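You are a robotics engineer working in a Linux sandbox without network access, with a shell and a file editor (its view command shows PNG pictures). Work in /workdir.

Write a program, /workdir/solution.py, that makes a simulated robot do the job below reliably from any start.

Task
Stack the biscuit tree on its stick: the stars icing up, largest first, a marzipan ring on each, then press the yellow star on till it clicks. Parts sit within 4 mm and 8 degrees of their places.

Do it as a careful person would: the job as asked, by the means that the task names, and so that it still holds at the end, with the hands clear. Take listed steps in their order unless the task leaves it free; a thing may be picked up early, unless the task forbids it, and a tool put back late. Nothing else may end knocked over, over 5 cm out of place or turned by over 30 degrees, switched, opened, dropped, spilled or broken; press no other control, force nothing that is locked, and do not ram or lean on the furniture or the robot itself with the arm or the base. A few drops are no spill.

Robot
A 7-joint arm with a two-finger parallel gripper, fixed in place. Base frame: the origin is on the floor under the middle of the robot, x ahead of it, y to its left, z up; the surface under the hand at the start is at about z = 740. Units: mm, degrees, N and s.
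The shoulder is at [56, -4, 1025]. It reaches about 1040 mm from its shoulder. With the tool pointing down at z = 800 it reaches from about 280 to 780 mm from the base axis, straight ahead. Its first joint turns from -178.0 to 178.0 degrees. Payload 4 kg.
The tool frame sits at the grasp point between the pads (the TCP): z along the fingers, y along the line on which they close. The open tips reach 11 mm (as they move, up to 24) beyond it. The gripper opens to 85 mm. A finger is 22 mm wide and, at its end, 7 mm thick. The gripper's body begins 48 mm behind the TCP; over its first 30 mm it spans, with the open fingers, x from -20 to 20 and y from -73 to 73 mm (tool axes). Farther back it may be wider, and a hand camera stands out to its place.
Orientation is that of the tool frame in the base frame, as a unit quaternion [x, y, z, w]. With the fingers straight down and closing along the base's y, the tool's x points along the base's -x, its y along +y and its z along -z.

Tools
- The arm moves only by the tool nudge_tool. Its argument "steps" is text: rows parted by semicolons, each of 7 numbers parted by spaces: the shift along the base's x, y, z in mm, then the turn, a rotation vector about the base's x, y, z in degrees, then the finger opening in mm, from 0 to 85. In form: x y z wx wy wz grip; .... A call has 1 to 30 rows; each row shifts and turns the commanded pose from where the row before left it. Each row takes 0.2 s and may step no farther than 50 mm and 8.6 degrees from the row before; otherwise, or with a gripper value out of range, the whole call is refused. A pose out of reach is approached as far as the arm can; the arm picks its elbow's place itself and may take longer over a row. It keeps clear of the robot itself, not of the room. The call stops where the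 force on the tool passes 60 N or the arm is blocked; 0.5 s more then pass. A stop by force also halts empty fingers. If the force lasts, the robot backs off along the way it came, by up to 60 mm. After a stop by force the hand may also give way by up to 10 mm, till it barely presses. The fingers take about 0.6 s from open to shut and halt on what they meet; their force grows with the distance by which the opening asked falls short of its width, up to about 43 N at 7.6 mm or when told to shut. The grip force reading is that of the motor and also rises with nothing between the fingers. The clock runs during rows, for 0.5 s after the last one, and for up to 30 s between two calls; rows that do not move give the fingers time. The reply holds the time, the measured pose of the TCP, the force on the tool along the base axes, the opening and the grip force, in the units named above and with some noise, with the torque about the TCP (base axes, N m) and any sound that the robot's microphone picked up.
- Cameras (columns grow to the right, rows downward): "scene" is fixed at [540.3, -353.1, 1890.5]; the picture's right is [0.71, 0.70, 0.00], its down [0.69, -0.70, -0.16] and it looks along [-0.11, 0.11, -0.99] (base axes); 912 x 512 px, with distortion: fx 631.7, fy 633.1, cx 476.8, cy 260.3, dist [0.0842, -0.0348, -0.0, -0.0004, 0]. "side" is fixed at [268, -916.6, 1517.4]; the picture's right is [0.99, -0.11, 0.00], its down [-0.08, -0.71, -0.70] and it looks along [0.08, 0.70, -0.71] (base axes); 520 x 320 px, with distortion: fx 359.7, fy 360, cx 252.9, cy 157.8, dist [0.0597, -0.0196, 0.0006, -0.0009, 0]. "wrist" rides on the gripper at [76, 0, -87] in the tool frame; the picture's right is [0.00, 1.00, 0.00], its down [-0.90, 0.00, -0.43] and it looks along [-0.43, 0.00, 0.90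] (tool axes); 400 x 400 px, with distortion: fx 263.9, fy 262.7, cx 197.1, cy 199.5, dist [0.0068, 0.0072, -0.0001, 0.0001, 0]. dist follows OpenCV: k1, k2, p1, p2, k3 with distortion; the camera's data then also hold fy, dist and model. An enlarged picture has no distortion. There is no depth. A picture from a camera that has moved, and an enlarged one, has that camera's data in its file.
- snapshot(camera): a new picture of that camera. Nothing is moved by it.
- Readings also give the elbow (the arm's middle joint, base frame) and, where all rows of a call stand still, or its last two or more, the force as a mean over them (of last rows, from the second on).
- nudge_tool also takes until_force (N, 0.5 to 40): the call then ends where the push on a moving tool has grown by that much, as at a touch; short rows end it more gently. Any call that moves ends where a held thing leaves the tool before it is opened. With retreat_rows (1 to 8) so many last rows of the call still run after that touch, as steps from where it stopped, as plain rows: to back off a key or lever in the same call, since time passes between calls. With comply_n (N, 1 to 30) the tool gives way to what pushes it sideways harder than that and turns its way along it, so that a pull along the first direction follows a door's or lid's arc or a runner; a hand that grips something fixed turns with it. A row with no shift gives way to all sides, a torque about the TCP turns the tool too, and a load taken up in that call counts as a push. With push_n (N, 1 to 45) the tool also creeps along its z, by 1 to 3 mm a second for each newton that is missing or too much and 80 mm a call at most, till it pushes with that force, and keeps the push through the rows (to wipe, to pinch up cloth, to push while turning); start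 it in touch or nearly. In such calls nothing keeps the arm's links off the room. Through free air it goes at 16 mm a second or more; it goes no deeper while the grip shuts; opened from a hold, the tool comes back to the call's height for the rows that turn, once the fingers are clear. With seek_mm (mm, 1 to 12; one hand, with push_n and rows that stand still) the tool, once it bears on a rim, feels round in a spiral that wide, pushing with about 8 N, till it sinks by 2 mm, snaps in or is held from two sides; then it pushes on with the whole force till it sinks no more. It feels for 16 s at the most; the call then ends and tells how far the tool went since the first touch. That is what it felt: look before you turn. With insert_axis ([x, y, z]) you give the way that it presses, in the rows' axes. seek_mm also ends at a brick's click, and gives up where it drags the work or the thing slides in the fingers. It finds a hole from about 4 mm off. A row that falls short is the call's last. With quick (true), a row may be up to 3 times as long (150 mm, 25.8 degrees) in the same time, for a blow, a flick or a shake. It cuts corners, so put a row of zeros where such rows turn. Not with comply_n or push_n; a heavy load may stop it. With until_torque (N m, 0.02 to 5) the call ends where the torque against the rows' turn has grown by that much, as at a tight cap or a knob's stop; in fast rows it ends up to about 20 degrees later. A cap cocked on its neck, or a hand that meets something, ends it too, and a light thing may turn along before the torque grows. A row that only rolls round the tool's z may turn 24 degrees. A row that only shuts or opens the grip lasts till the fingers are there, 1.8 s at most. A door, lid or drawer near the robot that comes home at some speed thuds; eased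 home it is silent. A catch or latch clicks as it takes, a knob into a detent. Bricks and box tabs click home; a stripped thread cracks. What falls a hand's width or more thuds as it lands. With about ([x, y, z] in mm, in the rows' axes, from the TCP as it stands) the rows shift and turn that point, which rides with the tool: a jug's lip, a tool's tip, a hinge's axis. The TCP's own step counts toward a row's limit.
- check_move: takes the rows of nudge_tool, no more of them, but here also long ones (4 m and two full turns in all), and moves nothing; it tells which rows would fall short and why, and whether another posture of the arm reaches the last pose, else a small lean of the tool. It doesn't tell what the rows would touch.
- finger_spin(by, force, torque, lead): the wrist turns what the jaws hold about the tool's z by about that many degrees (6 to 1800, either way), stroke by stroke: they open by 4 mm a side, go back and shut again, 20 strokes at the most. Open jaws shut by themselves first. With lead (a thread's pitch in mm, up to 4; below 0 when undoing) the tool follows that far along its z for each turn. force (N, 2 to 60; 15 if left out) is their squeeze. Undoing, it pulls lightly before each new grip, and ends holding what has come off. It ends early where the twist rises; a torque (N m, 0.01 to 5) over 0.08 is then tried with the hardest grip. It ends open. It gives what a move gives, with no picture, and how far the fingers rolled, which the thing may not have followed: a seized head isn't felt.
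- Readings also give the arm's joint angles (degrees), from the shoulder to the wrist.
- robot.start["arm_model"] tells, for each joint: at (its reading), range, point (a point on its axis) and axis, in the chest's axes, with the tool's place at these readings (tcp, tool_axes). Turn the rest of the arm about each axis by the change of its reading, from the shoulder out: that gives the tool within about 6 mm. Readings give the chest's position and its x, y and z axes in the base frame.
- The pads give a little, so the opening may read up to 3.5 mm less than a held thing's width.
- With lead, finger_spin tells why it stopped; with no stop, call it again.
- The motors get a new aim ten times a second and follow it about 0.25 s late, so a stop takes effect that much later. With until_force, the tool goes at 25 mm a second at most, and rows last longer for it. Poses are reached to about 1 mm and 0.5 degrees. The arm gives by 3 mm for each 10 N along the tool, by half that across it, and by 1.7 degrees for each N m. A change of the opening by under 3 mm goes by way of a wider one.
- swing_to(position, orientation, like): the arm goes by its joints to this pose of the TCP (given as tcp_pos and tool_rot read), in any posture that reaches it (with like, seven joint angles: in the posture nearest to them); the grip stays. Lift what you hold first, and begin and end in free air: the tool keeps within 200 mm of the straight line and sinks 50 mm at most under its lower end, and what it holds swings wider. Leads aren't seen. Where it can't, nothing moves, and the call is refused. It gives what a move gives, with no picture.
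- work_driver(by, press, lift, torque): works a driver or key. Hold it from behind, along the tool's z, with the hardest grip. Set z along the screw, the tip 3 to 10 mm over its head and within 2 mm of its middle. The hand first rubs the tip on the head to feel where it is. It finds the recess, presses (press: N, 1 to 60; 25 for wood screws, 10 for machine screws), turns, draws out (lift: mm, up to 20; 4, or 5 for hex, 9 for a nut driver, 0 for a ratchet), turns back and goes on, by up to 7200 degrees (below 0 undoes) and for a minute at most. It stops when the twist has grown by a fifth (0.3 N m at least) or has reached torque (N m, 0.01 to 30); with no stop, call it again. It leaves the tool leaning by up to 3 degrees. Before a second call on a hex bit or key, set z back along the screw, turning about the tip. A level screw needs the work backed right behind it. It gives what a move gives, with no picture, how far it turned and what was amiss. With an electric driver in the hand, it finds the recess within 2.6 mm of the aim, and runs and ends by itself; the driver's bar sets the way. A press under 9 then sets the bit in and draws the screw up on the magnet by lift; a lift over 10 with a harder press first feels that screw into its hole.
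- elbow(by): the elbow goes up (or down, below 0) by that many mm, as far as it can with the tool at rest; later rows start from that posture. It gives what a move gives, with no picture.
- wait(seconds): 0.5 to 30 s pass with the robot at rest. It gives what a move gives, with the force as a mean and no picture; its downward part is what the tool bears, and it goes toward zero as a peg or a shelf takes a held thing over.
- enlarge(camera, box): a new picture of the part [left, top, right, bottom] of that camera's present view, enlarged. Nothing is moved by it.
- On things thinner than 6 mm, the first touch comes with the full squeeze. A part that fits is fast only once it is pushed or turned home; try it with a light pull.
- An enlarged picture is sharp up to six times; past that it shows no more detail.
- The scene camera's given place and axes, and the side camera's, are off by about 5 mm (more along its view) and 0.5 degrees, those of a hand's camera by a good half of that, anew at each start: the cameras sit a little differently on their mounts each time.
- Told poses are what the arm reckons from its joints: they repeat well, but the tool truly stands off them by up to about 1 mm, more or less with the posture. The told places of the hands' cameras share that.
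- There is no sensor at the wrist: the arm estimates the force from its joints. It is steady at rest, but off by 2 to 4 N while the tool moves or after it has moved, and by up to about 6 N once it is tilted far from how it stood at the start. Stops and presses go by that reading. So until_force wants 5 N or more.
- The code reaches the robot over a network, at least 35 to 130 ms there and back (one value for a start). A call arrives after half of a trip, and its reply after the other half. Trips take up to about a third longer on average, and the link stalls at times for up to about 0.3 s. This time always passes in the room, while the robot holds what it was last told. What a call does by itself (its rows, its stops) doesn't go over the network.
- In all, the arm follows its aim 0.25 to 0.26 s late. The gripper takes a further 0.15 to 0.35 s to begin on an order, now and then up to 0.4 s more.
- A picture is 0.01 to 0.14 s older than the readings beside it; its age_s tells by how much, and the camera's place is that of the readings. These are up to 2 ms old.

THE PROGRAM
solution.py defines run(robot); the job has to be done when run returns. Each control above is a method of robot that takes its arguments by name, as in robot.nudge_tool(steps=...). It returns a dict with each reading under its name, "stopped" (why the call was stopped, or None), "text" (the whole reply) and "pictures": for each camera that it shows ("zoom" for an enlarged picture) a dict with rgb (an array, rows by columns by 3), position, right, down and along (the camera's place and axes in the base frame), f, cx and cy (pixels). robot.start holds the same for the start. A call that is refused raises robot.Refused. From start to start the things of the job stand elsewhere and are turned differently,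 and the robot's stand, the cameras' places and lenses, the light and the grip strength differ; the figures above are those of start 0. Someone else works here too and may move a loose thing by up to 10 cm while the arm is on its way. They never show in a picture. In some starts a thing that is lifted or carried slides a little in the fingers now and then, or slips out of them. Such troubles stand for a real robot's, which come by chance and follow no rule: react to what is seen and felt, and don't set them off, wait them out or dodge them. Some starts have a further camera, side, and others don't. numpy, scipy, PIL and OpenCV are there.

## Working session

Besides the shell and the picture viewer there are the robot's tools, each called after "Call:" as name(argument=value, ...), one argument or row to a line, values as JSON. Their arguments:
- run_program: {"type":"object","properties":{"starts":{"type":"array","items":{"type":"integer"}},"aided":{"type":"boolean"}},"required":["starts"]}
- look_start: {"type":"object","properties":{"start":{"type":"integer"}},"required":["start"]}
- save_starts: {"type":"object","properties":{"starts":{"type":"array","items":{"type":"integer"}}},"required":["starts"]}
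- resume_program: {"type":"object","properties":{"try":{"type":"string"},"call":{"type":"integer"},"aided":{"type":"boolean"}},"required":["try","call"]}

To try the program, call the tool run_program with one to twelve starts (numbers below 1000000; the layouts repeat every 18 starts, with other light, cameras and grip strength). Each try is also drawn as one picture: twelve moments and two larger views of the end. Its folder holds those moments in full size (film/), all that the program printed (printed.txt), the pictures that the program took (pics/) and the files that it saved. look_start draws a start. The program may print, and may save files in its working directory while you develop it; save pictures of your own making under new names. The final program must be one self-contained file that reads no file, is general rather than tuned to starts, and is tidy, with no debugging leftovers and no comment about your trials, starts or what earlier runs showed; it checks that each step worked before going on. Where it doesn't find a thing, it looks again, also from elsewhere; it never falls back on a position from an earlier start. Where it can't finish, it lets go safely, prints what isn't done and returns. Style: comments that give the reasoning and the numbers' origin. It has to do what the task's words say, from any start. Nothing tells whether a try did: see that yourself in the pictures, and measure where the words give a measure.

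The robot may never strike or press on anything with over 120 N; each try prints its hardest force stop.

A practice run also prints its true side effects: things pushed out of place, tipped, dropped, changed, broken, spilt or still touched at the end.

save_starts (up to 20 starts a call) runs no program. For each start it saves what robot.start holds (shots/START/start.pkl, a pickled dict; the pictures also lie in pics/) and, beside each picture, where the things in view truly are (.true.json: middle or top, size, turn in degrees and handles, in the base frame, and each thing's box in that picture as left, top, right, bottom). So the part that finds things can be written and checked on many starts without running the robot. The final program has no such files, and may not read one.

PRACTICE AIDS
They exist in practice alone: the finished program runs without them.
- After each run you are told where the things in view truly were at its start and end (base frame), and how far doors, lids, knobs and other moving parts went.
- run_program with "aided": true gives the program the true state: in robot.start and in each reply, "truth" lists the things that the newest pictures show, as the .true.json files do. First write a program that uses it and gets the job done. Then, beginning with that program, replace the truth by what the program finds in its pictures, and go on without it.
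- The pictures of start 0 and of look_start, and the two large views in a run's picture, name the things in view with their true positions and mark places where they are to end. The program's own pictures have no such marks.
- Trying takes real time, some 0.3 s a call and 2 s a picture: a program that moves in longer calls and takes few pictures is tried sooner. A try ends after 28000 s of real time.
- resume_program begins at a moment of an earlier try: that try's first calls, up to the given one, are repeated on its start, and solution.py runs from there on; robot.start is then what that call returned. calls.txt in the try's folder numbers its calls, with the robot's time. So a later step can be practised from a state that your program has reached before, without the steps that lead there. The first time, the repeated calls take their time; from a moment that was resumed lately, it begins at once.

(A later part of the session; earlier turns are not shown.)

```bash
cd /workdir && ls && wc -l src/*.py && cat src/a_shapes.py src/b_vision.py
```

```text
__pycache__
build.sh
ctx.sh
dev.py
devwrap.py
e1.py
e2.py
e3.py
ed.py
exp_grip.py
lib0.py
mont.py
pics
rg.py
runs
shots
show.sh
sl.py
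solution.py
src
src_014
st.py
start0
state3.py
t1.py
t10.py
t11.py
t12.py
t13.py
t14.py
t15.py
t16.py
t17.py
t2.py
t3.py
t4.py
t5.py
t6.py
t7.py
t8.py
t9.py
undefined.py
v
x1.py
x2.py
x3.py
  189 src/a_shapes.py
  244 src/b_vision.py
  240 src/c_finding.py
  343 src/d_planning.py
   87 src/e_hand.py
  567 src/f_job.py
 1670 total
"""Stack the biscuit tree: seven stars, largest first, a marzipan ring on each, then the yellow star.

Every part is found in the overview, measured with the hand camera by fitting its outline, taken with the
hand leaning so that the stick can pass the gripper's body, measured again in the fingers, threaded, lowered
to its seat and looked at there. Units are mm, degrees and N. A pose is a rotation R and a position p.
"""
from collections import namedtuple
from functools import lru_cache
from itertools import combinations

import cv2
import numpy as np
from scipy.linalg import block_diag
from scipy.optimize import least_squares
from scipy.spatial.transform import Rotation

# ---------------------------------------------------------------------------------------------- sizes
# The things' sizes are measured from enlarged pictures; the counter's height is the given one.
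COUNTER = 740.0
BOARD = np.array([290.0, 220.0, 18.0])
BOARD_RIM = 5.0                                 # the wood that shows around the paper
BASE_RADIUS, BASE_HEIGHT = 70.0, 20.0
STICK_RADIUS, STICK_TOP = 4.0, 188.0            # the top is counted from the stand's foot
STAR_SIZES = (108, 98, 88, 78, 68, 58, 48)      # from point to point
STAR_THICK = 10.0
RING_SIZE, RING_THICK = 24.0, 12.0
TOPPER_SIZE, TOPPER_HEIGHT = 41.0, 47.0         # "topper" is the yellow star
TOPPER_PLATE = 9.0                              # its thickness
TOPPER_SEAT = 175.5                             # its foot above the stand's foot once it is home

# The hand camera's nominal mount, from its data sheet: 25.5 degrees towards the fingers.
CAMERA_P = np.array([76.3, 0.0, -86.3])
CAMERA_R = np.array([[0, 1, 0], [-0.90259, 0, -0.43051], [-0.43051, 0, 0.90259]]).T
PAD_HALF, FULL_OPEN = 11.0, 85.0
REACH = 1100.0                                  # no part lies farther from the base than the fingertips get
UP = np.array([0.0, 0.0, 1.0])

Part = namedtuple("Part", "kind size height overturned", defaults=[False])
RING = Part("ring", RING_SIZE, RING_THICK)
TOPPER = Part("topper", TOPPER_SIZE, TOPPER_HEIGHT)
STARS = [Part("star", size, STAR_THICK) for size in STAR_SIZES]
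LARGE_STARS = STARS[:4]                         # too wide for the fingers, so they are held by their edge
TREE = [part for star in STARS for part in (star, RING)] + [TOPPER]


# ---------------------------------------------------------------------------------------------- poses
class Pose:
    def __init__(self, R=np.eye(3), p=(0, 0, 0)):
        self.R, self.p = np.array(R, float), np.array(p, float)

    def __matmul__(self, other):
        return Pose(self.R @ other.R, self.R @ other.p + self.p)

    def __call__(self, points):
        return np.asarray(points) @ self.R.T + self.p

    def inv(self):
        return Pose(self.R.T, -self.R.T @ self.p)

    def moved(self, shift):
        return Pose(self.R, self.p + shift)


def turn(vector):
    return cv2.Rodrigues(np.radians(np.array(vector, float)))[0]


def turn_of(R):
    return Rotation.from_matrix(R).as_rotvec(degrees=True)


def rx(angle):
    return turn([angle, 0, 0])


def ry(angle):
    return turn([0, angle, 0])


def rz(angle):
    return turn([0, 0, angle])


def norm(vector):
    return np.linalg.norm(vector, axis=-1)


def unit(vector):
    return vector / (norm(vector)[..., None] + 1e-12)


def wrap(angle):
    return (angle + 180) % 360 - 180


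def bearing(vector):
    return np.degrees(np.arctan2(vector[..., 1], vector[..., 0]))


def angle_between(a, b):
    return np.degrees(np.arctan2(norm(np.cross(a, b)), a @ b))


def tipping(a, b):
    """The least rotation that takes direction a to direction b."""
    return turn(unit(np.cross(a, b)) * angle_between(a, b))


# ---------------------------------------------------------------------------------------------- shapes
# A shape is a list of (colour, convex pieces); what is fitted is the outline of each colour's pieces.
def lathe(profile, sides=32):
    a = np.arange(sides) * 2 * np.pi / sides
    return np.vstack([np.c_[r * np.cos(a), r * np.sin(a), np.full(sides, z)] for r, z in profile])


def prism(outline, *levels):
    return np.array([[x, y, z] for z in levels for x, y in outline], float)


def ball(centre, radius):
    corners = np.mgrid[-1:2, -1:2, -1:2].reshape(3, -1).T
    return centre + radius * unit(corners)


def star_flank(size):
    """The two ends of one side of the point that lies along +x: its notch, and its 4 mm wide blunt tip."""
    notch = 0.267 * size
    return np.array([notch * 0.866, notch * 0.5]), np.array([size / 2, 2.0])


def star_point(notch, tip, *levels):
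    return prism([(0, 0), notch, tip, (tip[0], -tip[1]), (notch[0], -notch[1])], *levels)


@lru_cache(None)
def shape_of(part):
    if part.kind == "ring":
        return [("cream", [lathe([(11.2, -6), (12.05, -5.1), (12.05, 5.1), (11.2, 6)])])]
    if part.kind == "topper":                   # all edges are bevelled by about 1 mm
        point = np.vstack([star_point((8.6, 6.2), (20.9, 1.4), -3.5, 3.5), star_point((7.6, 5.5), (19.9, 0.7), -4.5, 4.5)])
        plate = [point @ (rx(90) @ rz(90 + 72 * i)).T + [0, 0, 2.6] for i in range(5)]
        return [("yellow", plate + [lathe([(8.9, -23.5), (9.9, -22.5), (9.9, -9), (8.5, -7.5)])])]
    notch, tip = star_flank(part.size)
    biscuit = np.vstack([star_point(notch - [0.1, 0.05], tip - [0.2, 0], -3.8, 4.0),
                         star_point(notch - [1.3, 0.75], tip - [1.3, 0.7], -4.9, 5.1)])
    icing = star_point(notch - [2.1, 1.2], tip - [4.7, 1.2], 5.0)                            # it leaves a border free
    layers = [("wood", biscuit)] if part.overturned else [("green", icing), ("baked", biscuit)]
    return [(colour, [point @ rz(60 * i).T for i in range(6)]) for colour, point in layers]


def stick_shape(length):
    """So much of the stick's upper end, from its tip."""
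    return [("wood", [lathe([(STICK_RADIUS, -length), (STICK_RADIUS, -2.4), (2.2, 0)], 48)])]


BASE_SHAPE = [("red", [lathe([(BASE_RADIUS, 1), (BASE_RADIUS, BASE_HEIGHT - 2), (BASE_RADIUS - 2, BASE_HEIGHT)], 48)])]


def tip_reach(opening):
    """How far the fingertips stand beyond the TCP. They swing on 57 mm links: 11 mm open, 24 mm shut."""
    return np.sqrt(57.15 ** 2 - (opening / 2 - 4.9) ** 2) - 33.0 + opening / FULL_OPEN


def block(xs, ys, *levels):
    return prism([(x, y) for x in xs for y in ys], *levels)


def pad_pieces(opening):
    """The finger pads in the tool frame, each 22 x 38 x 7 mm."""
    tip, half = tip_reach(opening), opening / 2
    return [block((PAD_HALF, -PAD_HALF), (s * half, s * (half + 7)), tip, tip - 38) for s in (1, -1)]


def finger_pieces(opening):
    """What hides things from the hand camera: the pads, the fingers behind them and the palm."""
    tip, half = tip_reach(opening), opening / 2
    pieces = pad_pieces(opening) + [block((20, -20), (45, -45), -48, -60)]
    for s in (1, -1):
        pieces += [block((8, -8), (s * (half + 6), s * (half + 13)), tip - 8, tip - 38),
                   np.vstack([block((18, -18), (s * half, s * (half + 28)), tip - 38),
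                              block((20, -20), (s * (half / 2 + 3), s * (half + 36)), -60)])]
    return pieces


def body_pieces():
    """The rest of the hand: knuckles, the box on its back, the two cameras and the wrist."""
    camera = [[x, y, z] for x, z in ((64, -95), (76, -116), (98, -104), (87, -83)) for y in (21, -21)]
    return [block((20, -20), (68, -68), -55, -100), block((-55, 32), (17, -17), -81, -119), np.array(camera, float),
            block((30, 79), (45, -45), -141, -163), lathe([(38, -100), (48, -170), (48, -350)], 8)]


# ---------------------------------------------------------------------------------------------- pictures
def ramp(value, low, high):
    return np.clip((value - low) / (high - low), 0, 1)


def sample(image, uv):
    uv = uv.astype(np.float32)
    return cv2.remap(image, uv[..., 0], uv[..., 1], cv2.INTER_LINEAR, borderMode=cv2.BORDER_REPLICATE)


def disc(diameter):
    size = 2 * int(diameter / 2) + 1
    return cv2.getStructuringElement(cv2.MORPH_ELLIPSE, (size, size))


def told_camera(picture):
    axes = np.array([picture["right"], picture["down"], picture["along"]]).T
    return Pose(Rotation.from_matrix(axes).as_matrix(), picture["position"])


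class View:
    """A picture with its camera. Colours are judged by log ratios, which exposure leaves alone."""

    def __init__(self, picture, camera, cast=(0, 0)):
        self.camera = camera
        self.f = np.array([picture["f"], picture.get("fy", picture["f"])])
        self.centre = np.array([picture["cx"], picture["cy"]]) - 0.5      # told from the first pixel's corner
        self.k = picture.get("dist", (0, 0))[:2]
        self.rgb = cv2.GaussianBlur(np.asarray(picture["rgb"], np.float32), (0, 0), 0.7)
        log = np.log(self.rgb + 8)                                        # the 8 quietens grain in the dark
        self.redness = log[..., 0] - log[..., 1] - np.float32(cast[0])
        self.yellowness = log[..., 1] - log[..., 2] - np.float32(cast[1])
        self.size = np.array(self.rgb.shape[1::-1])
        self.hidden = np.zeros(self.rgb.shape[:2], np.uint8)
        self.colours = {}

    def colour(self, name):
        """How well each pixel matches a material, 0 to 1. Limits lie midway between the materials' colours."""
        if name not in self.colours:
            a, b = self.redness, self.yellowness
            lemon = 0.5 * b - a                    # about 0 for wood and for warm light, 0.08 for marzipan
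            self.colours[name] = {
                "green": lambda: ramp(-a, 0.06, 0.22) * ramp(b, 0.03, 0.12),
                "red": lambda: ramp(a - 1.5 * np.abs(b), 0.1, 0.25),
                "cream": lambda: ramp(b, 0.07, 0.14) * ramp(lemon, 0.015, 0.05) * ramp(a, -0.12, -0.06)
                * ramp(-b, -1.1, -0.8),
                "yellow": lambda: ramp(lemon, 0.16, 0.28) * ramp(a, -0.12, -0.04),
                "wood": lambda: ramp(b, 0.1, 0.22) * ramp(a, 0.02, 0.08),
                "baked": lambda: ramp(b, 0.15, 0.3),
            }[name]().astype(np.float32)
        return self.colours[name]

    def depth(self, points):
        return (np.asarray(points) - self.camera.p) @ self.camera.R[:, 2]

    def scale(self, point):
        """Pixels to the millimetre at a point."""
        return self.f[0] / max(self.depth(point), 1.0)

    def project(self, points, camera=None):
        local = (camera or self.camera).inv()(points)
        xy = local[..., :2] / np.maximum(local[..., 2:], 1.0)
        r2 = np.minimum((xy ** 2).sum(-1, keepdims=True), 1.5)
        return self.centre + self.f * xy * (1 + self.k[0] * r2 + self.k[1] * r2 ** 2)

    def on_level(self, uv, z):
        """Where the rays through these pixels meet the level z."""
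        xy = seen = (np.asarray(uv, float) - self.centre) / self.f
        for _ in range(4):
            r2 = (xy ** 2).sum(-1, keepdims=True)
            xy = seen / (1 + self.k[0] * r2 + self.k[1] * r2 ** 2)
        ray = xy @ self.camera.R[:, :2].T + self.camera.R[:, 2]
        return self.camera.p + ray * (z - self.camera.p[2]) / np.minimum(ray[..., 2:], -1e-3)

    def box(self, points):
        """A square of the picture that holds these points; none is so small that it is enlarged over six times."""
        uv, full = self.project(points), self.size.min()
        side = int(np.clip(np.ptp(uv, axis=0).max(), full / 6, full))
        corner = np.clip((uv.min(0) + uv.max(0) - side) / 2, 0, self.size - side).astype(int)
        return [*corner.tolist(), *(corner + side).tolist()]

    def paint(self, pieces, mask=None):
        mask = np.zeros_like(self.hidden) if mask is None else mask
        for piece in pieces:
            uv = np.clip(self.project(piece), -4000, 4000)
            cv2.fillConvexPoly(mask, cv2.convexHull(np.round(uv * 8).astype(np.int32)), 1, shift=3)
        return mask

    def hide(self, pieces):
        self.paint(pieces, self.hidden)

    def lookup(self, mask, uv):
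        u, v = np.moveaxis(np.clip(np.round(uv), 0, self.size - 1).astype(int), -1, 0)
        return mask[v, u]

    def shows(self, uv, border=3):
        return ((uv >= border) & (uv < self.size - border)).all(-1) & (self.lookup(self.hidden, uv) == 0)

    def blobs(self, mask):
        """The pixels (column, row) of each connected patch."""
        count, labels, stats, _ = cv2.connectedComponentsWithStats(mask.astype(np.uint8))
        for i in range(1, count):
            left, top, width, height, area = stats[i]
            if area >= 10:
                yield np.argwhere(labels[top:top + height, left:left + width] == i)[:, ::-1] + [left, top]

    def grey_cast(self, around):
        """The colour cast, from the grey counter and the white paper that fill most of the work area."""
        grid = np.mgrid[-250:250:8, -250:250:8, 0:1].reshape(3, -1).T + around
        uv = self.project(grid)
        uv = uv[self.shows(uv)]
        rgb = self.lookup(self.rgb, uv)
        uv = uv[(rgb.min(1) > 25) & (rgb.max(1) < 245)]
        return [np.median(self.lookup(ratio, uv)) for ratio in (self.redness, self.yellowness)]


# ---------------------------------------------------------------------------------------------- outline fit
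def outline(view, pieces):
    """Points, 3 px apart or more, on the visible outline of a union of convex pieces, with outward normals."""
    points, normals = [], []
    for piece in pieces:
        uv = view.project(piece)
        hull = cv2.convexHull(uv.astype(np.float32), returnPoints=False)[:, 0]
        after = np.roll(hull, -1)
        side = uv[after] - uv[hull]
        ends = np.r_[0, np.cumsum(norm(side))]
        along = np.arange(0.5, ends[-1], max(3.0, ends[-1] / 200))
        i = np.searchsorted(ends, along) - 1
        share = (along - ends[i]) / norm(side)[i]
        near, far = view.depth(piece[hull[i]]), view.depth(piece[after[i]])
        share = (share * near / (share * near + (1 - share) * far))[:, None]      # undo the perspective
        points.append(piece[hull[i]] * (1 - share) + piece[after[i]] * share)
        normals.append(unit(side[i][:, ::-1] * [1, -1]))
    points, normals = np.vstack(points), np.vstack(normals)
    uv = view.project(points)
    keep = view.shows(uv + 2 * normals) & view.shows(uv - 2 * normals)
    if len(pieces) > 1:
        keep &= view.lookup(view.paint(pieces), uv + 1.8 * normals) == 0
    return points[keep], normals[keep]


def find_edges(view, shape, pose, reach):
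    """Search across the expected outline for the real one: a sharp step that has the thing's colour inside.

    Returns the outline's points, their normals, the pixels found, and which points found any."""
    result = []
    steps = np.arange(-reach - 4.0, reach + 5.0)
    for colour, pieces in shape:
        points, normals = outline(view, [pose(piece) for piece in pieces])
        if len(points) == 0:
            continue
        uv = view.project(points)
        line = uv[:, None] + steps[:, None] * normals[:, None]
        rgb, match = sample(view.rgb, line), sample(view.colour(colour), line)
        slope = norm(np.roll(rgb, -1, 1) - np.roll(rgb, 1, 1))
        inside = np.maximum(np.roll(match, 1, 1), (np.roll(match, 2, 1) + np.roll(match, 3, 1)) / 2)
        outside = np.minimum(np.roll(match, -2, 1), np.roll(match, -3, 1))
        peak = (slope >= np.roll(slope, 1, 1)) & (slope > np.roll(slope, -1, 1))
        # The polished counter mirrors things, so the same colour outside weakens an edge but doesn't rule it out.
        score = peak * slope / (slope + 15) * inside * (1 - 0.7 * outside) * view.shows(line)
        score *= (np.abs(steps) <= reach) * (1 - 0.3 * (steps / reach) ** 2)
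        rows, best = np.arange(len(uv)), np.clip(score.argmax(1), 1, len(steps) - 2)
        before, at, behind = (slope[rows, best + d] for d in (-1, 0, 1))
        offset = steps[best] + np.clip(0.5 * (behind - before) / np.maximum(2 * at - before - behind, 1e-3), -1, 1)
        result.append((points, normals, uv + offset[:, None] * normals, score[rows, best] > 0.12))
    if not result:
        return np.zeros((0, 3)), np.zeros((0, 2)), np.zeros((0, 2)), np.zeros(0, bool)
    return [np.concatenate(column) for column in zip(*result)]


def off_outline(uv, pixels):
    """How far pixels lie outside the convex outline of the points uv."""
    hull = uv[cv2.convexHull(uv.astype(np.float32), returnPoints=False)[:, 0]]
    normals = unit((np.roll(hull, -1, 0) - hull)[:, ::-1] * [1, -1])
    return (pixels @ normals.T - (hull * normals).sum(1)).max(1)


def spread(shift, turning, axes=np.eye(3)):
    """A pose's covariance from standard deviations (mm, degrees) along and about the given axes."""
    both = np.kron(np.eye(2), axes)
    return both @ np.diag(np.r_[np.ones(3) * shift, np.ones(3) * turning] ** 2) @ both.T


Fit = namedtuple("Fit", "pose cov match")       # match: the share of the outline that lies on a real edge


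def best_of(fits):
    return max(fits, key=lambda found: found.match)


def centred(view, shape, pose, search):
    """Slide a shape across the view, by up to search mm, to where it best covers its colour."""
    colour, pieces = shape[0]
    scale = view.scale(pose.p)
    reach = int(min(search * scale, 150)) + 1
    inside = view.paint([pose(piece) for piece in pieces])
    template = 2 * inside.astype(np.float32) - cv2.dilate(inside, disc(min(6 * scale, 30) + 2))
    evidence = np.pad((view.colour(colour) - 0.5) * (view.hidden == 0), reach)
    score = cv2.matchTemplate(evidence, template, cv2.TM_CCORR)
    offsets = np.moveaxis(np.indices(score.shape)[::-1], 0, -1) - reach
    shift = offsets.reshape(-1, 2)[(score - 0.1 * norm(offsets)).argmax()]
    return pose.moved(view.camera.R[:, :2] @ shift / scale)


def fit(view, shape, guess, cov, search, slack=2.5):
    """Move a shape from a guess, known within cov, until its outline lies on the picture's edges.

    The guess may be search mm off across the view; once centred, its outline may be slack mm off."""
    scale = view.scale(guess.p)
    # A seventh unknown: blur and glare move all edges in or out a little, which is not to be read as distance.
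    prior, swell = np.linalg.inv(block_diag(cov, (0.4 + 0.04 * scale) ** 2)), 0.0
    pose = centred(view, shape, guess, search) if search else guess
    close = max(1.0, 0.25 * scale)               # px; the shapes are true to about a quarter of a millimetre
    for reach in np.geomspace(np.clip(slack * scale, 3 * close, 60), 3 * close, 7).round().astype(int):
        points, normals, edges, found = find_edges(view, shape, pose, reach)
        if found.sum() < 8:
            return Fit(guess, cov, 0.0)
        local, normals, edges = pose.inv()(points[found]), normals[found], edges[found]
        for softness in (reach / 2, reach / 3, reach / 5):
            points = pose(local)
            miss = ((edges - view.project(points)) * normals).sum(1) - swell
            seen = view.camera.inv()(points)
            pull = np.c_[normals, -(normals * seen[:, :2]).sum(1) / seen[:, 2]] * view.f[0] / seen[:, 2:]
            pull = pull @ view.camera.R.T
            J = np.c_[pull, np.radians(np.cross(points - pose.p, pull)), np.ones(len(pull))]
            # Neighbouring edge points err alike, so together they count as 30 independent ones.
            weight = min(1, 30 / len(miss)) / (softness ** 2 + miss ** 2) * 4
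            information = prior + J.T @ (J * weight[:, None])
            drift = np.r_[pose.p - guess.p, turn_of(pose.R @ guess.R.T), swell]
            step = np.linalg.solve(information, J.T @ (weight * miss) - prior @ drift)
            pose, swell = Pose(turn(step[3:6]) @ pose.R, pose.p + step[:3]), swell + step[6]
    miss = ((edges - view.project(pose(local))) * normals).sum(1) - np.clip(swell, -close, close)
    return Fit(pose, np.linalg.inv(information)[:6, :6], (np.abs(miss) < close).sum() / len(found))


def refit(view, part, guess, cov, search, slack=2.5):
    """A fit for a part whose distance is well known. Should it look 0.4 mm larger, that hardly moves it nearer."""
    ray = np.r_[guess.p - view.camera.p, 0, 0, 0] * 0.4 / (part.size / 2)
    unsure = np.outer(ray, ray)
    found = fit(view, shape_of(part), guess, cov + unsure, search, slack)
    drift = np.r_[found.pose.p - guess.p, turn_of(found.pose.R @ guess.R.T)]
    return found._replace(pose=found.pose.moved(-(unsure @ np.linalg.solve(cov + unsure, drift))[:3]))
```

```bash
cd /workdir && cat src/c_finding.py src/d_planning.py
```

```text
# ---------------------------------------------------------------------------------------------- finding things
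class Thing:
    """A loose part and where it was last seen. To the hand it is an upright cylinder to keep out of."""

    def __init__(self, part, p, top, strength):
        self.part, self.p, self.top, self.strength = part, p, top, strength
        self.checked, self.awkward, self.failures = False, False, 0


def level_grid(centre, half, cell):
    steps = np.arange(-half, half + cell / 2, cell)
    return np.dstack([*np.meshgrid(steps, steps), np.zeros((len(steps),) * 2)]) + centre


def top_down(view, image, grid):
    """An image laid on a level grid; 0 where the picture doesn't show the grid, or only at a glancing angle."""
    uv = view.project(grid)
    return sample(image, uv) * (view.shows(uv) & (unit(view.camera.p - grid)[..., 2] > 0.62))


def extent(view, pixels, z):
    """A patch laid on the level z: its middle, area, the variances and axes of its filled outline, and that outline."""
    corner = pixels.min(0) - 1
    mask = np.zeros((pixels.max(0) - corner + 2)[::-1], np.uint8)
    mask[tuple((pixels - corner).T[::-1])] = 1
    mask = cv2.resize(mask, None, fx=3, fy=3, interpolation=cv2.INTER_NEAREST)
    contour = max(cv2.findContours(mask, cv2.RETR_EXTERNAL, cv2.CHAIN_APPROX_NONE)[0], key=len)[:, 0]
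    points = view.on_level((contour - 1) / 3 + corner, z)
    origin = points.mean(0)
    m = cv2.moments((points - origin)[:, :2].astype(np.float32))
    area = max(m["m00"], 1e-6)
    variances, axes = np.linalg.eigh(np.array([[m["mu20"], m["mu11"]], [m["mu11"], m["mu02"]]]) / area)
    return origin + [m["m10"] / area, m["m01"] / area, 0], area, np.maximum(variances, 1e-6), axes, points


def nearest_star(size):
    return min(STARS, key=lambda star: abs(star.size - size))


def off_boards(boards, points):
    """How far places are outside the nearest board's edge; below 0 on a board."""
    gaps = [(np.abs(board.inv()(points)[..., :2]) - BOARD[:2] / 2).max(-1) for board in boards]
    return np.min(gaps + [np.full(np.shape(points)[:-1], 1e3)], axis=0)


def icing_patches(view, boards):
    """The green patches that the picture shows whole: their pixels, middle and the size of their star."""
    green = view.colour("green") > 0.5
    solid = cv2.morphologyEx(green.astype(np.uint8), cv2.MORPH_OPEN, np.ones((2, 2)))
    hidden = cv2.dilate(view.hidden, disc(5))
    for pixels in view.blobs(green & (cv2.dilate(solid, disc(5)) > 0)):
        if view.shows(pixels).all() and not view.lookup(hidden, pixels).any():
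            raised = off_boards(boards, view.on_level(pixels, COUNTER + 28)).min() < 0
            p, area, variances, _, _ = extent(view, pixels, COUNTER + STAR_THICK + BOARD[2] * raised)
            # The icing's standard deviation along its longest axis tells the size; blur takes 0.7 px off it.
            deviation = np.sqrt(variances[1]) + 0.7 / view.scale(p)
            size = np.interp(deviation, [0, 7.4, 9.2, 11.4, 13.4, 19.1, 38], [10, 48, 58, 68, 78, 108, 208])
            if 38 < size < 122 and area > 150:
                yield pixels, p, size


def spots(evidence, grid, least, radius=11):
    """Places on a map of 2 mm cells where a patch stands out, and how strongly. By default it is as large as a ring."""
    r = norm(level_grid(0, 2 * round(radius), 2)) / radius
    core, around = r <= 1, (r > 1.45) & (r <= 2)
    score = cv2.filter2D(evidence, -1, core / core.sum() - around / around.sum())
    peaks = (score > least) & (score == cv2.dilate(score, disc(21)))
    return zip(grid[peaks], score[peaks])


def sightings(view, boards, missing=None):
    """The loose parts that a wide picture shows. A star that is missing may have fallen on its icing."""
    found = [(nearest_star(size), p, 1.0) for _, p, size in icing_patches(view, boards)]
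    grid = level_grid(view.on_level(view.size / 2, COUNTER + 15), 760, 2)
    bright = ramp(view.rgb[..., 0], 50, 80).astype(np.float32)
    green, yellow, cream, wood = (top_down(view, view.colour(c) * (1 if c == "green" else bright), grid)
                                  for c in ("green", "yellow", "cream", "wood"))
    # Where icing blurs into biscuit, or yellow into grey, the mixture looks like another material.
    free = cv2.dilate(cv2.erode((green > 0.5).astype(np.uint8), disc(3)), disc(9)) == 0
    toppers = sorted(spots(yellow * free, grid, 0.3), key=lambda spot: -spot[1])
    found += [(TOPPER, p, strength) for i, (p, strength) in enumerate(toppers)
              if all(norm(p - other) > 45 for other, _ in toppers[:i])]
    icing = grid[~free][::7]
    for p, strength in spots(cream * free, grid, 0.45):
        if all(norm(p - other) > 30 for other, _ in toppers):
            found.append((RING, p, strength / 2 if (norm(icing - p) < 14).any() else strength))   # or a star's side
    if missing in STARS:
        found += [(missing._replace(overturned=True), p, strength)
                  for p, strength in spots(wood * (1 - cream) * (1 - yellow) * free, grid, 0.45, 0.3 * missing.size)]
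    things = []
    for part, p, strength in found:
        if norm(p[:2]) > REACH or unit(view.camera.p - p)[2] < 0.62:
            continue
        edge = off_boards(boards, p)
        floor = COUNTER + BOARD[2] * (edge < 0)
        p = view.on_level(view.project(p), floor + (part.height if part.kind == "star" else part.height / 2))
        top = floor + (RING_SIZE if part == RING else part.height)                  # a ring may stand on its rim
        if part.kind == "star" and -5 < edge < part.size / 2 + 5:
            top = COUNTER + 46                                                      # a star may lean on the board
        things.append(Thing(part, np.r_[p[:2], floor + part.height / 2], top, strength))
    return things


def find_stand(view):
    """The red patch that is as large and as round as the stand's base."""
    for pixels in sorted(view.blobs(view.colour("red") > 0.5), key=len, reverse=True)[:6]:
        points = view.on_level(pixels, COUNTER + BASE_HEIGHT)[:, :2].astype(np.float32)
        centre, radius = cv2.minEnclosingCircle(points)
        if abs(radius - BASE_RADIUS) < 10 and cv2.contourArea(cv2.convexHull(points)) > 0.8 * np.pi * radius ** 2:
            return np.array([*centre, COUNTER])
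    return None


def find_tip(view, tip, cov, length):
    """The stick's tip, within 14 mm of where it is thought to be, and the pixels of its outline; or None twice."""
    stick, best = stick_shape(length), (0.5, None, None)
    # Beside the wooden rim of a board it is hard to find by colour, so it is also tried where it should be.
    for search in (0, 14):
        found = fit(view, stick, Pose(p=tip), cov, search, slack=3.5)
        points, _, edges, ok = find_edges(view, stick, found.pose, 3)
        below = -found.pose.inv()(points)[:, 2]
        if found.match > best[0] and ok[below < 3].sum() > max(2, (below < 3).sum() / 2):
            best = found.match + 0.03, found, edges[ok & (below < length - 1)]
    return best[1:]


def fit_board(view, board, span):
    """Shift a board by up to span mm to where its wooden rim is most yellow against its paper.

    Returns the pose and the share of the rim that was seen to be so."""
    s = np.linspace(-0.9, 0.9, 24)
    lines = [np.vstack([np.c_[s * x, s * 0 + k * y, s * 0] for k in (1, -1)] +
                       [np.c_[s * 0 + k * x, s * y, s * 0] for k in (1, -1)]) + BOARD[2] * UP
             for x, y in (BOARD[:2] / 2 - BOARD_RIM / 2, BOARD[:2] / 2 - BOARD_RIM - 3.5)]
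    for span in (span, span / 3, span / 9):
        shifts = level_grid(0, span, span / 4).reshape(-1, 3)
        poses = [Pose(rz(yaw) @ board.R, board.p + shift) for yaw in np.linspace(-1, 1, 5) * span / 5 for shift in shifts]
        rim, paper = (view.project(np.array([pose(line) for pose in poses])) for line in lines)
        step = (sample(view.yellowness, rim) - sample(view.yellowness, paper)) * view.shows(rim)
        step = np.clip(step, 0, 0.6) * ramp(sample(view.rgb, paper)[..., 2] / (sample(view.rgb, rim)[..., 2] + 1), 1, 1.2)
        # What the picture doesn't show stays as it was.
        best = np.argmax(step.mean(1) - [4e-4 * norm(pose(lines[0]) - board(lines[0])).mean() for pose in poses])
        board = poses[best]
    return board, (step[best] > 0.08).mean()


def find_boards(view, around):
    """Boards are found by their wooden rims on a map of 4 mm cells."""
    grid, patch = level_grid([*around[:2], COUNTER + BOARD[2]], 640, 4), level_grid(0, 200, 4)
    wood = top_down(view, view.colour("wood"), grid)
    best, best_yaw = np.zeros_like(wood), np.zeros_like(wood)
    for yaw in range(0, 180, 2):
        edge = off_boards([Pose(rz(yaw))], patch) + BOARD_RIM / 2
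        rim, beside = np.abs(edge) < 4, (np.abs(edge) > 8) & (np.abs(edge) < 18)
        score = cv2.filter2D(wood, -1, rim / rim.sum() - beside / beside.sum())
        best_yaw[score > best], best = yaw, np.maximum(best, score)
    boards = []
    while best.max() > 0.15:
        i = np.unravel_index(best.argmax(), best.shape)
        board, share = fit_board(view, Pose(rz(best_yaw[i]), grid[i] - BOARD[2] * UP), 8)
        if share > 0.5:
            boards.append(board)
        best[norm(grid - grid[i]) < BOARD[1]] = 0
    return boards


def find_clutter(view, stand):
    """Places, 20 mm apart, on warm-coloured things that are larger than any part and smaller than the floor."""
    grid = level_grid(stand + 30 * UP, 760, 4)
    warm = top_down(view, ((view.yellowness + view.redness > 0.42) & (view.redness > 0.08)).astype(np.float32), grid)
    warm = (warm > 0.5) & (norm((grid - stand)[..., :2]) > BASE_RADIUS + 20)
    _, labels, stats, _ = cv2.connectedComponentsWithStats(cv2.morphologyEx(warm.astype(np.uint8), cv2.MORPH_OPEN, disc(7)))
    area = stats[:, cv2.CC_STAT_AREA][labels[::5, ::5]] * 16
    return grid[::5, ::5][(area > 2500) & (area < 20000)]


# ---------------------------------------------------------------------------------------------- measuring a part
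def lowest(part, pose):
    return min(pose(piece)[:, 2].min() for _, pieces in shape_of(part) for piece in pieces)


def resting(view, part, R, p, floor):
    """The pose, seen in the same direction as p, in which a part that is turned by R rests on a level."""
    return Pose(R, view.on_level(view.project(p), floor - lowest(part, Pose(R))))


def star_guesses(view, p, boards, floor):
    """The star nearest to p. Its icing's foreshortening gives its slant, but not which end is up."""
    for pixels, middle, size in sorted(icing_patches(view, boards), key=lambda patch: norm(patch[1] - p))[:1]:
        size *= (view.camera.p[2] - floor - STAR_THICK) / (view.camera.p[2] - middle[2])
        sight = unit(view.camera.p - middle)
        across = tipping(UP, sight)
        outline_seen = ((extent(view, pixels, middle[2])[4] - middle) @ across)[:, :2]
        m = cv2.moments(outline_seen.astype(np.float32))
        variances, axes = np.linalg.eigh([[m["mu20"], m["mu11"]], [m["mu11"], m["mu02"]]])
        slant = np.degrees(np.arccos(np.sqrt(variances[0] / variances[1])))
        normals = [turn(across[:, :2] @ axes[:, 1] * angle) @ sight for angle in (slant, -slant)]
        for normal in [UP] + normals:
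            plane = tipping(UP, normal)
            x, y = np.linalg.solve((across.T @ plane)[:2, :2], outline_seen.T)
            R = plane @ rz(np.degrees(np.angle(((x + 1j * y) ** 6).sum())) / 6)
            for part in {nearest_star(size - 2.5), nearest_star(size + 2.5)}:
                yield part, resting(view, part, R, middle - normal * STAR_THICK / 2, floor)


def guesses(view, thing, boards, floor):
    """The ways in which a thing may be lying on a level, as (part, pose): the usual ones, and the others."""
    part = thing.part
    if part in STARS:
        return [list(star_guesses(view, thing.p, boards, floor))]
    if part == RING:
        usual, other = [np.eye(3)], [rz(yaw) @ rx(90) for yaw in range(0, 180, 20)]
        other += [rz(yaw) @ rx(45) for yaw in range(0, 360, 45)]
    elif part == TOPPER:
        usual, other = [rz(yaw) for yaw in range(0, 180, 20)], [rz(yaw) @ rx(98) for yaw in range(0, 360, 20)]
    else:
        usual = [rz(yaw) for yaw in range(0, 60, 12)]
        other = [rz(side) @ rx(22) @ rz(-side) @ R for side in range(0, 360, 45) for R in usual]
    return [[(part, resting(view, part, R, thing.p, floor)) for R in group] for group in (usual, other)]


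def measure(view, thing, room):
    """Which part a thing is and how it lies, from an enlarged picture: (part, Fit), or None if nothing fits."""
    best = None
    for floor in room.floors(view, thing.p):
        for group in guesses(view, thing, room.boards, floor):
            for part, guess in group:
                slant, height = (8, 5) if part.kind == "star" else (1 if guess.R[2, 2] > 0.99 else 6, 2)
                found = fit(view, shape_of(part), guess, spread([15, 15, height], [slant, slant, 15]), 18)
                # A star of the wrong size fits as well, but 30 mm or more above or below where it could lie.
                highest = max(floor, COUNTER + BOARD[2] * (off_boards(room.boards, found.pose.p) < 8))
                grounded = max(COUNTER, floor - 22) - 14 < lowest(part, found.pose) < highest + 14
                loose = part._replace(overturned=False) in TREE[room.stacked:] and norm((found.pose.p - room.tip)[:2]) > 12
                if grounded and loose and found.match > (best[1].match if best else 0.45):
                    best = part, found
            if best and best[1].match > 0.75:
                return best
    return best


# ---------------------------------------------------------------------------------------------- the arm
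# From the arm's model. With its third joint at 0 the elbow is up and the other six follow from the pose.
SHOULDER = np.array([60.0, 0.0, 1024.8])
UPPER_ARM, FOREARM, HAND = 420.8, 314.3, 309.5
# The joints' ranges, less what keeps the arm off itself and out of its stretched-out postures.
JOINT_LOW = np.array([-165, -6, -1, 15, -125, 10, -171])
JOINT_HIGH = np.array([165, 110, 1, 133, 125, 112, 171])


def joints_for(tool):
    wrist = tool.p - HAND * tool.R[:, 2] - SHOULDER
    span = np.clip(norm(wrist), UPPER_ARM - FOREARM + 1, UPPER_ARM + FOREARM - 0.01)
    elbow = np.degrees(np.arccos((span ** 2 - UPPER_ARM ** 2 - FOREARM ** 2) / (2 * UPPER_ARM * FOREARM)))
    shoulder = angle_between(UP, wrist) - np.degrees(np.arcsin(FOREARM * np.sin(np.radians(elbow)) / span))
    rest = (rz(bearing(wrist)) @ ry(shoulder + elbow)).T @ tool.R
    return np.array([bearing(wrist), shoulder, 0, elbow, -bearing(rest[:, 2]), angle_between(UP, rest[:, 2]),
                     bearing(rest[2])])


def tool_at(q):
    upper = rz(q[0]) @ ry(q[1])
    fore = upper @ ry(q[3])
    R = fore @ rz(-q[4]) @ ry(q[5]) @ rz(180 - q[6])
    return Pose(R, SHOULDER + UPPER_ARM * upper[:, 2] + FOREARM * fore[:, 2] + HAND * R[:, 2])


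def strain(*tools):
    """A cost that is 0 for easy postures, 3 at the edge of a joint's range, and endless beyond it."""
< truncated lines 271-321 >
...k's
        self.boards, self.things, self.clutter = [], [], np.zeros((0, 3))
        self.stacked, self.missing = 0, None     # how many parts are on, and one that is being searched for

    def stand(self):
        return self.tip - STICK_TOP * UP

    def bare(self):
        """How much of the stick is still free."""
        return STICK_TOP - BASE_HEIGHT - sum(part.height for part in TREE[:min(self.stacked, len(TREE) - 1)])

    def seat(self, part):
        """Where the middle of the next part is to be."""
        return self.tip + UP * (part.height / 2 - (STICK_TOP - TOPPER_SEAT if part == TOPPER else self.bare()))

    def tiers(self):
        """The radius and the top of the stand's base and of each part on it."""
        tiers = [(BASE_RADIUS, COUNTER + BASE_HEIGHT)]
        for part in TREE[:self.stacked]:
            tiers.append((part.size / 2, tiers[-1][1] + part.height))
        return tiers

    def floors(self, view, p):
        """The levels on which a thing that is seen towards p may lie. One that was dropped may be on the tree."""
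        tiers = [top for radius, top in self.tiers()[::-1]
                 if radius > RING_SIZE / 2 and norm((view.on_level(view.project(p), top) - self.tip)[:2]) < radius]
        return tiers + [COUNTER + BOARD[2] * (off_boards(self.boards, p) < 0)]

    def posts(self, without):
        """Upright cylinders as x, y, radius and top. Clutter is taken to be as tall as a candle."""
        posts = [[*self.tip[:2], *tier] for tier in [(2 * STICK_RADIUS, self.tip[2])] + self.tiers()]
        posts += [[*thing.p[:2], thing.part.size / 2, thing.top] for thing in self.things
                  if thing is not without and thing.strength > 0.55]
        return np.array(posts + [[*p[:2], 18, COUNTER + 100] for p in self.clutter])

    def overlaps(self, points, margins, without=None, tree=True):
        """For each margin, how far the points are under the top of anything that is within it sideways."""
        posts = self.posts(without)[0 if tree else 2 + self.stacked:]
        middle = points[:, :2].mean(0)
        posts = posts[norm(posts[:, :2] - middle) - posts[:, 2] < norm(points[:, :2] - middle).max() + max(margins)]
        gaps = np.c_[norm(points[:, None, :2] - posts[:, :2]) - posts[:, 2], off_boards(self.boards, points)]
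        under = np.r_[posts[:, 3], COUNTER + BOARD[2]] - points[:, 2:]
        return np.array([under[gaps < margin].max(initial=COUNTER - points[:, 2].min()) for margin in margins])

    def risk(self, tool, opening, without=None, tree=True):
        """A cost for coming near to anything: over 30 where the hand may touch, 0 with 20 mm to spare."""
        local, gap = hand_points(opening)
        points = tool(local) - gap[:, None] * UP
        points = points[points[:, 2] < max(self.tip[2], points[:, 2].min()) + 1]
        return ramp(self.overlaps(points, (-4, 0, 2.5, 5, 10, 20), without, tree), 0.3, 3) @ [60, 40, 20, 4, 1.5, 0.5]

    def route(self, start, goal, opening, held=np.zeros((0, 3))):
        """Poses from start to goal. The joints turn evenly, and the hand rises to pass everything by 30 mm."""
        q, to = joints_for(start), joints_for(goal)
        count = 4 + int(max(norm(goal.p - start.p) / 20, np.abs(to - q).max() / 5))
        path = [start] + [tool_at(q + (to - q) * share) for share in np.linspace(0, 1, count)[1:-1]] + [goal]
        if len(held):
            # A part is carried low and raised beside the stand: should it slip, it falls neither far nor on the tree.
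            low, high = sorted((start.p[2], goal.p[2]))
            near = [norm((tool(held) - self.tip)[:, :2]).min() < BASE_RADIUS for tool in path]
            path = [Pose(tool.R, [*tool.p[:2], high if over else low]) for tool, over in zip(path, near)]
        points = np.vstack([hand_points(opening)[0], held])
        lift = np.array([max(0, self.overlaps(tool(points), [30])[0] + 14) for tool in path])
        lift = (lift - 12 * np.maximum(np.abs(np.subtract.outer(range(count), range(count))) - 1, 0)).max(1)
        return [tool.moved(rise * UP) for tool, rise in zip(path, lift)] + [goal]

    def hide_before(self, view, thing):
        """Blank out of a slanting view what stands between the camera and a thing."""
        for x, y, radius, top in self.posts(thing):
            post = lathe([(radius, thing.p[2] - thing.part.height / 2), (radius, top)], 12) + [x, y, 0]
            apart = [x, y] - thing.p[:2]
            if top > thing.p[2] and norm(apart) > radius + 8 and view.depth(post).min() > 10 \
                    and unit(apart) @ unit((view.camera.p - thing.p)[:2]) > 0.5:
                view.hide([post])
        for board in self.boards:
            nearer = thing.p + unit(view.camera.p - thing.p)
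            if thing.part.size / 4 < off_boards([board], nearer) < off_boards([board], thing.p) \
                    and (thing.part.kind != "star" or thing.top < COUNTER + BOARD[2]):
                view.hide([board(block(*np.outer(BOARD[:2] / 2 + 1.5, (1, -1)), 0, BOARD[2]))])

    def follow_stand(self, view, least):
        """The stand is loose too. Follow it where a picture shows that it has moved by so much at least."""
        grid = level_grid(self.stand() + BASE_HEIGHT * UP, 180, 4)
        beyond = norm((grid - self.tip)[..., :2]) > BASE_RADIUS + 6
        far = top_down(view, view.colour("red"), grid)[beyond].sum() * 16 > 200
        found = fit(view, BASE_SHAPE, Pose(p=self.stand()), spread([60, 60, 0.1], 0.1), 110 * far, slack=8)
        shift = (found.pose.p - self.stand()) * [1, 1, 0]
        seen = found.match * view.shows(view.project(found.pose(BASE_SHAPE[0][1][0]))).mean()
        if seen > 0.35 and norm(shift) > least / seen:
            self.tip = self.tip + shift

    def free_places(self, near):
        """Places on the counter or a board, among the parts and within easy reach, the roomiest first."""
        grid = level_grid(self.stand(), 300, 20).reshape(-1, 3)
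        posts, edge = self.posts(None), off_boards(self.boards, grid)
        room = np.minimum((norm(grid[:, None, :2] - posts[:, :2]) - posts[:, 2]).min(1), np.abs(edge))
        # Only what lies between the stand and the boards is sure to be counter.
        known = np.vstack([self.stand() + lathe([(160, 0)], 8)]
                          + [board(block(*np.outer(BOARD[:2] / 2, (1, -1)), 0)) for board in self.boards])
        score = np.minimum(np.minimum(room, -off_outline(known[:, :2], grid[:, :2])), 110)
        score -= np.abs(norm(grid[:, :2]) - 580) / 6 + norm(grid - near) / 20
        return (grid + np.outer(edge < 0, BOARD[2] * UP))[np.argsort(-score)]

    def note(self, view):
        """Bring the list of things up to date with a wide picture."""
        self.follow_stand(view, 8)
        tree = view.project(self.tip - np.linspace(self.bare(), STICK_TOP, 30)[:, None] * UP)
        for seen in sightings(view, self.boards, self.missing):
            # What shows of the stacked parts is not loose. Only a missing part is looked for close to them.
            keep_off = 14 if self.missing and seen.part.kind == self.missing.kind else 32
            if self.stacked and norm(tree - view.project(seen.p)).min() < keep_off * view.scale(self.seat(RING)):
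                continue
            same = [thing for thing in self.things if norm(thing.p[:2] - seen.p[:2]) < 10 + seen.part.size / 2
                    and (thing.part.kind, thing.part.overturned) == (seen.part.kind, seen.part.overturned)]
            if not same:
                self.things.append(seen)
                continue
            thing = min(same, key=lambda thing: norm(thing.p - seen.p))
            if not thing.checked or norm(thing.p[:2] - seen.p[:2]) > 12:
                thing.part, thing.p, thing.top, thing.checked = seen.part, seen.p, seen.top, False
                thing.strength = max(thing.strength, seen.strength)
        self.things = [thing for thing in self.things if not is_gone(view, thing)]


def is_gone(view, thing):
    """Whether a picture shows a thing's place from above, with next to nothing of its colour there."""
    grid = level_grid(thing.p, 20, 2)
    uv = view.project(grid)
    if not view.shows(uv).all() or unit(view.camera.p - thing.p)[2] < 0.75:
        return False
    return sample(view.colour(shape_of(thing.part)[0][0]), uv).sum() * 4 < 60


# ---------------------------------------------------------------------------------------------- grasps
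Grasp = namedtuple("Grasp", "hold width cost")   # hold: the tool's pose in the part's frame
FINGER_ROOM = 11.0                               # the fingers come and go so much wider than the part


def grasp_at(corner, azimuth, lean, width, cost):
    """The grasp that has the pads' lowest corners on either side of this point of the part."""
    R = leaning(azimuth, lean)
    return Grasp(Pose(R, np.array(corner) - R @ [np.sign(lean) * PAD_HALF, 0, tip_reach(width)]), width, cost)


def star_grasps(size):
    notch, tip = star_flank(size)
    shoulder = rz(30)[:2, :2] @ tip
    flare = 30 + bearing(tip - notch)
    for lean in (-55, -45, -30, -15, 15, 20, 25, 30, 35, 40, 45, 55, 65, 75):
        # Over two neighbouring points, turned so that one pad lies flat on a flank: that keeps a large star level.
        # The pads cover both points' shoulders, and stay back from the next points, which stand square to them.
        slope = np.radians(lean % 90)
        front = min(2 * PAD_HALF * np.cos(slope), 9 / np.tan(slope))
        best = np.interp(lean % 90, [25, 45, 65], [2, -3, -9])
        back = max(best, front + 0.12 * size + 6.5 - shoulder[0])
        for azimuth in (31.5 + flare, 28.5 - flare):
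            corner = rz(30) @ [-shoulder[0], 0, -4] - rz(azimuth)[:, 0] * back
            yield grasp_at(corner, azimuth, lean, 2 * shoulder[1] * np.cos(np.radians(flare)),
                           min(abs(lean - 20) / 8, 3) + (back - best) / 2 + (size < 70))
        # A small star fits between the fingers from point to point, and so hangs by its middle.
        if size + FINGER_ROOM < FULL_OPEN:
            yield grasp_at([0, (lean % 90 - 45) / 8, -4], 90, lean, size, abs(lean - 25) / 25)


def ring_grasps():
    for lean in (-90, -75, -60, -50, -30, 10, 20, 30, 34, 38, 42, 46, 60, 75):
        ahead = np.sign(lean) * np.interp(abs(lean), [10, 38, 60, 90], [-5, 0, -0.5, 8])
        yield grasp_at([ahead, 0, -4.8], 0, lean, RING_SIZE, abs(lean - 28) / 25)
    # Pads that stay back from the middle hold less of the ring, but reach one that stands on its rim.
    yield grasp_at([-5, 0, -7], 0, 46, RING_SIZE, 5)


def topper_grasps():
    """By its faces, above the socket, or else from one side point to the other."""
    for lean in (-40, -20, 0, 15, 25, 40):
        corner = [np.interp(lean, [-40, -15, 0, 15, 40], [3, 9, 0, -9, -3]), 0, -6]
        yield grasp_at(corner, 0, lean, TOPPER_PLATE, abs(lean - 15) / 25)
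    for lean in (-75, -60, -45, -20, 0, 20, 45, 60):
        R = leaning(90, lean)
        yield Grasp(Pose(R, 7.3 * UP - R @ [0, 0, tip_reach(TOPPER_SIZE) - 7]), TOPPER_SIZE, 6)


@lru_cache(None)
def grasps_of(part):
    """The ways to hold a part, and the turns that map the part onto itself."""
    if part.kind == "star":
        return list(star_grasps(part.size)), [rz(60 * i) for i in range(6)]
    if part == RING:
        return list(ring_grasps()), [rx(flip) @ rz(yaw) for flip in (0, 180) for yaw in range(0, 360, 6)]
    return list(topper_grasps()), [rz(0), rz(180)]


def stick_room(hold, width, length):
    """The gap between the hand and a stick that reaches so far up through the held part's middle."""
    gaps = [50.0]
    for points, _ in hand_solids(round(width)):
        points = hold(points).astype(np.float32)
        beside = points[points[:, 2] < length + 4, :2]
        if len(beside):
            gaps.append(-cv2.pointPolygonTest(cv2.convexHull(beside), (0, 0), True))
    return min(gaps) - STICK_RADIUS


def can_seat(room, part, hold, width):
    """Whether a part that is held like this can go down the stick, to within 5 mm of its seat."""
    if part.kind == "star" and unit(hold(CAMERA_P))[2] < 0.1:
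        return False                             # seen edge-on, a star can't be measured in the fingers
    return (part == TOPPER or stick_room(hold, width, room.bare() - part.height / 2) > 3) \
        and overhang(part, hold, width) < 5


def overhang(part, hold, width):
    """How far the fingers reach below a part that they hold level."""
    return max(0.0, -part.height / 2 - hold(np.vstack(pad_pieces(width)))[:, 2].min())


def placings(room, hold, width, low, high):
    """The ways to lower a part from high to low: (cost, yaw, joint angles at the top)."""
    options = []
    for yaw in range(0, 360, 15):
        tools = [Pose(rz(yaw), p) @ hold for p in (low, high)]
        cost = strain(*tools)
        if cost < np.inf:
            cost += room.risk(tools[0], min(width + FINGER_ROOM, FULL_OPEN), tree=norm((low - room.tip)[:2]) > 20)
            options.append((cost, yaw, joints_for(tools[1])))
    return [option for option in options if option[0] < 20]


def approach(tool):
    """The way from a grasp straight up, as far as the pads allow without rubbing."""
    return unit(UP - tool.R[:, 1] * tool.R[2, 1])


def plan_grasp(room, thing, pose):
    """The best Grasp for a part that lies in this pose, and the pose turned to suit it; None without any."""
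    part, options = thing.part, []
    grasps, symmetries = grasps_of(part)
    for grasp in grasps:
        ways = placings(room, grasp.hold, grasp.width, room.seat(part), room.tip + 50 * UP)
        # A hold that won't do for the stick still serves to lay the part where it is easier to take.
        if part.overturned:
            detour = np.interp(angle_between(grasp.hold.R[:, 2], -UP), [39, 40, 55], [25, 10, 0])   # leaning, it can turn it
        elif ways and can_seat(room, part, grasp.hold, grasp.width):
            gap = stick_room(grasp.hold, grasp.width, room.bare())
            detour = np.interp(gap, [3, 7, 12], [6, 2, 0]) * (part != TOPPER)
        else:
            detour = 25
        for symmetry in symmetries:
            turned = pose @ Pose(symmetry)
            tool = turned @ grasp.hold
            if tool.R[2, 2] < -0.55:
                q = joints_for(tool)
                onward = min((cost + travel(q, to) for cost, _, to in ways), default=0)
                cost = grasp.cost + detour + onward + strain(tool, tool.moved(110 * UP)) + 4 * abs(tool.R[2, 1])
                options.append((cost, grasp, turned))
    best, least = None, 70
    for cost, grasp, turned in sorted(options, key=lambda option: option[0]):
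        if cost >= least:
            break
        cost += room.risk(turned @ grasp.hold, grasp.width + FINGER_ROOM, thing)
        if cost < least:
            best, least = (grasp._replace(cost=cost), turned), cost
    return best
```

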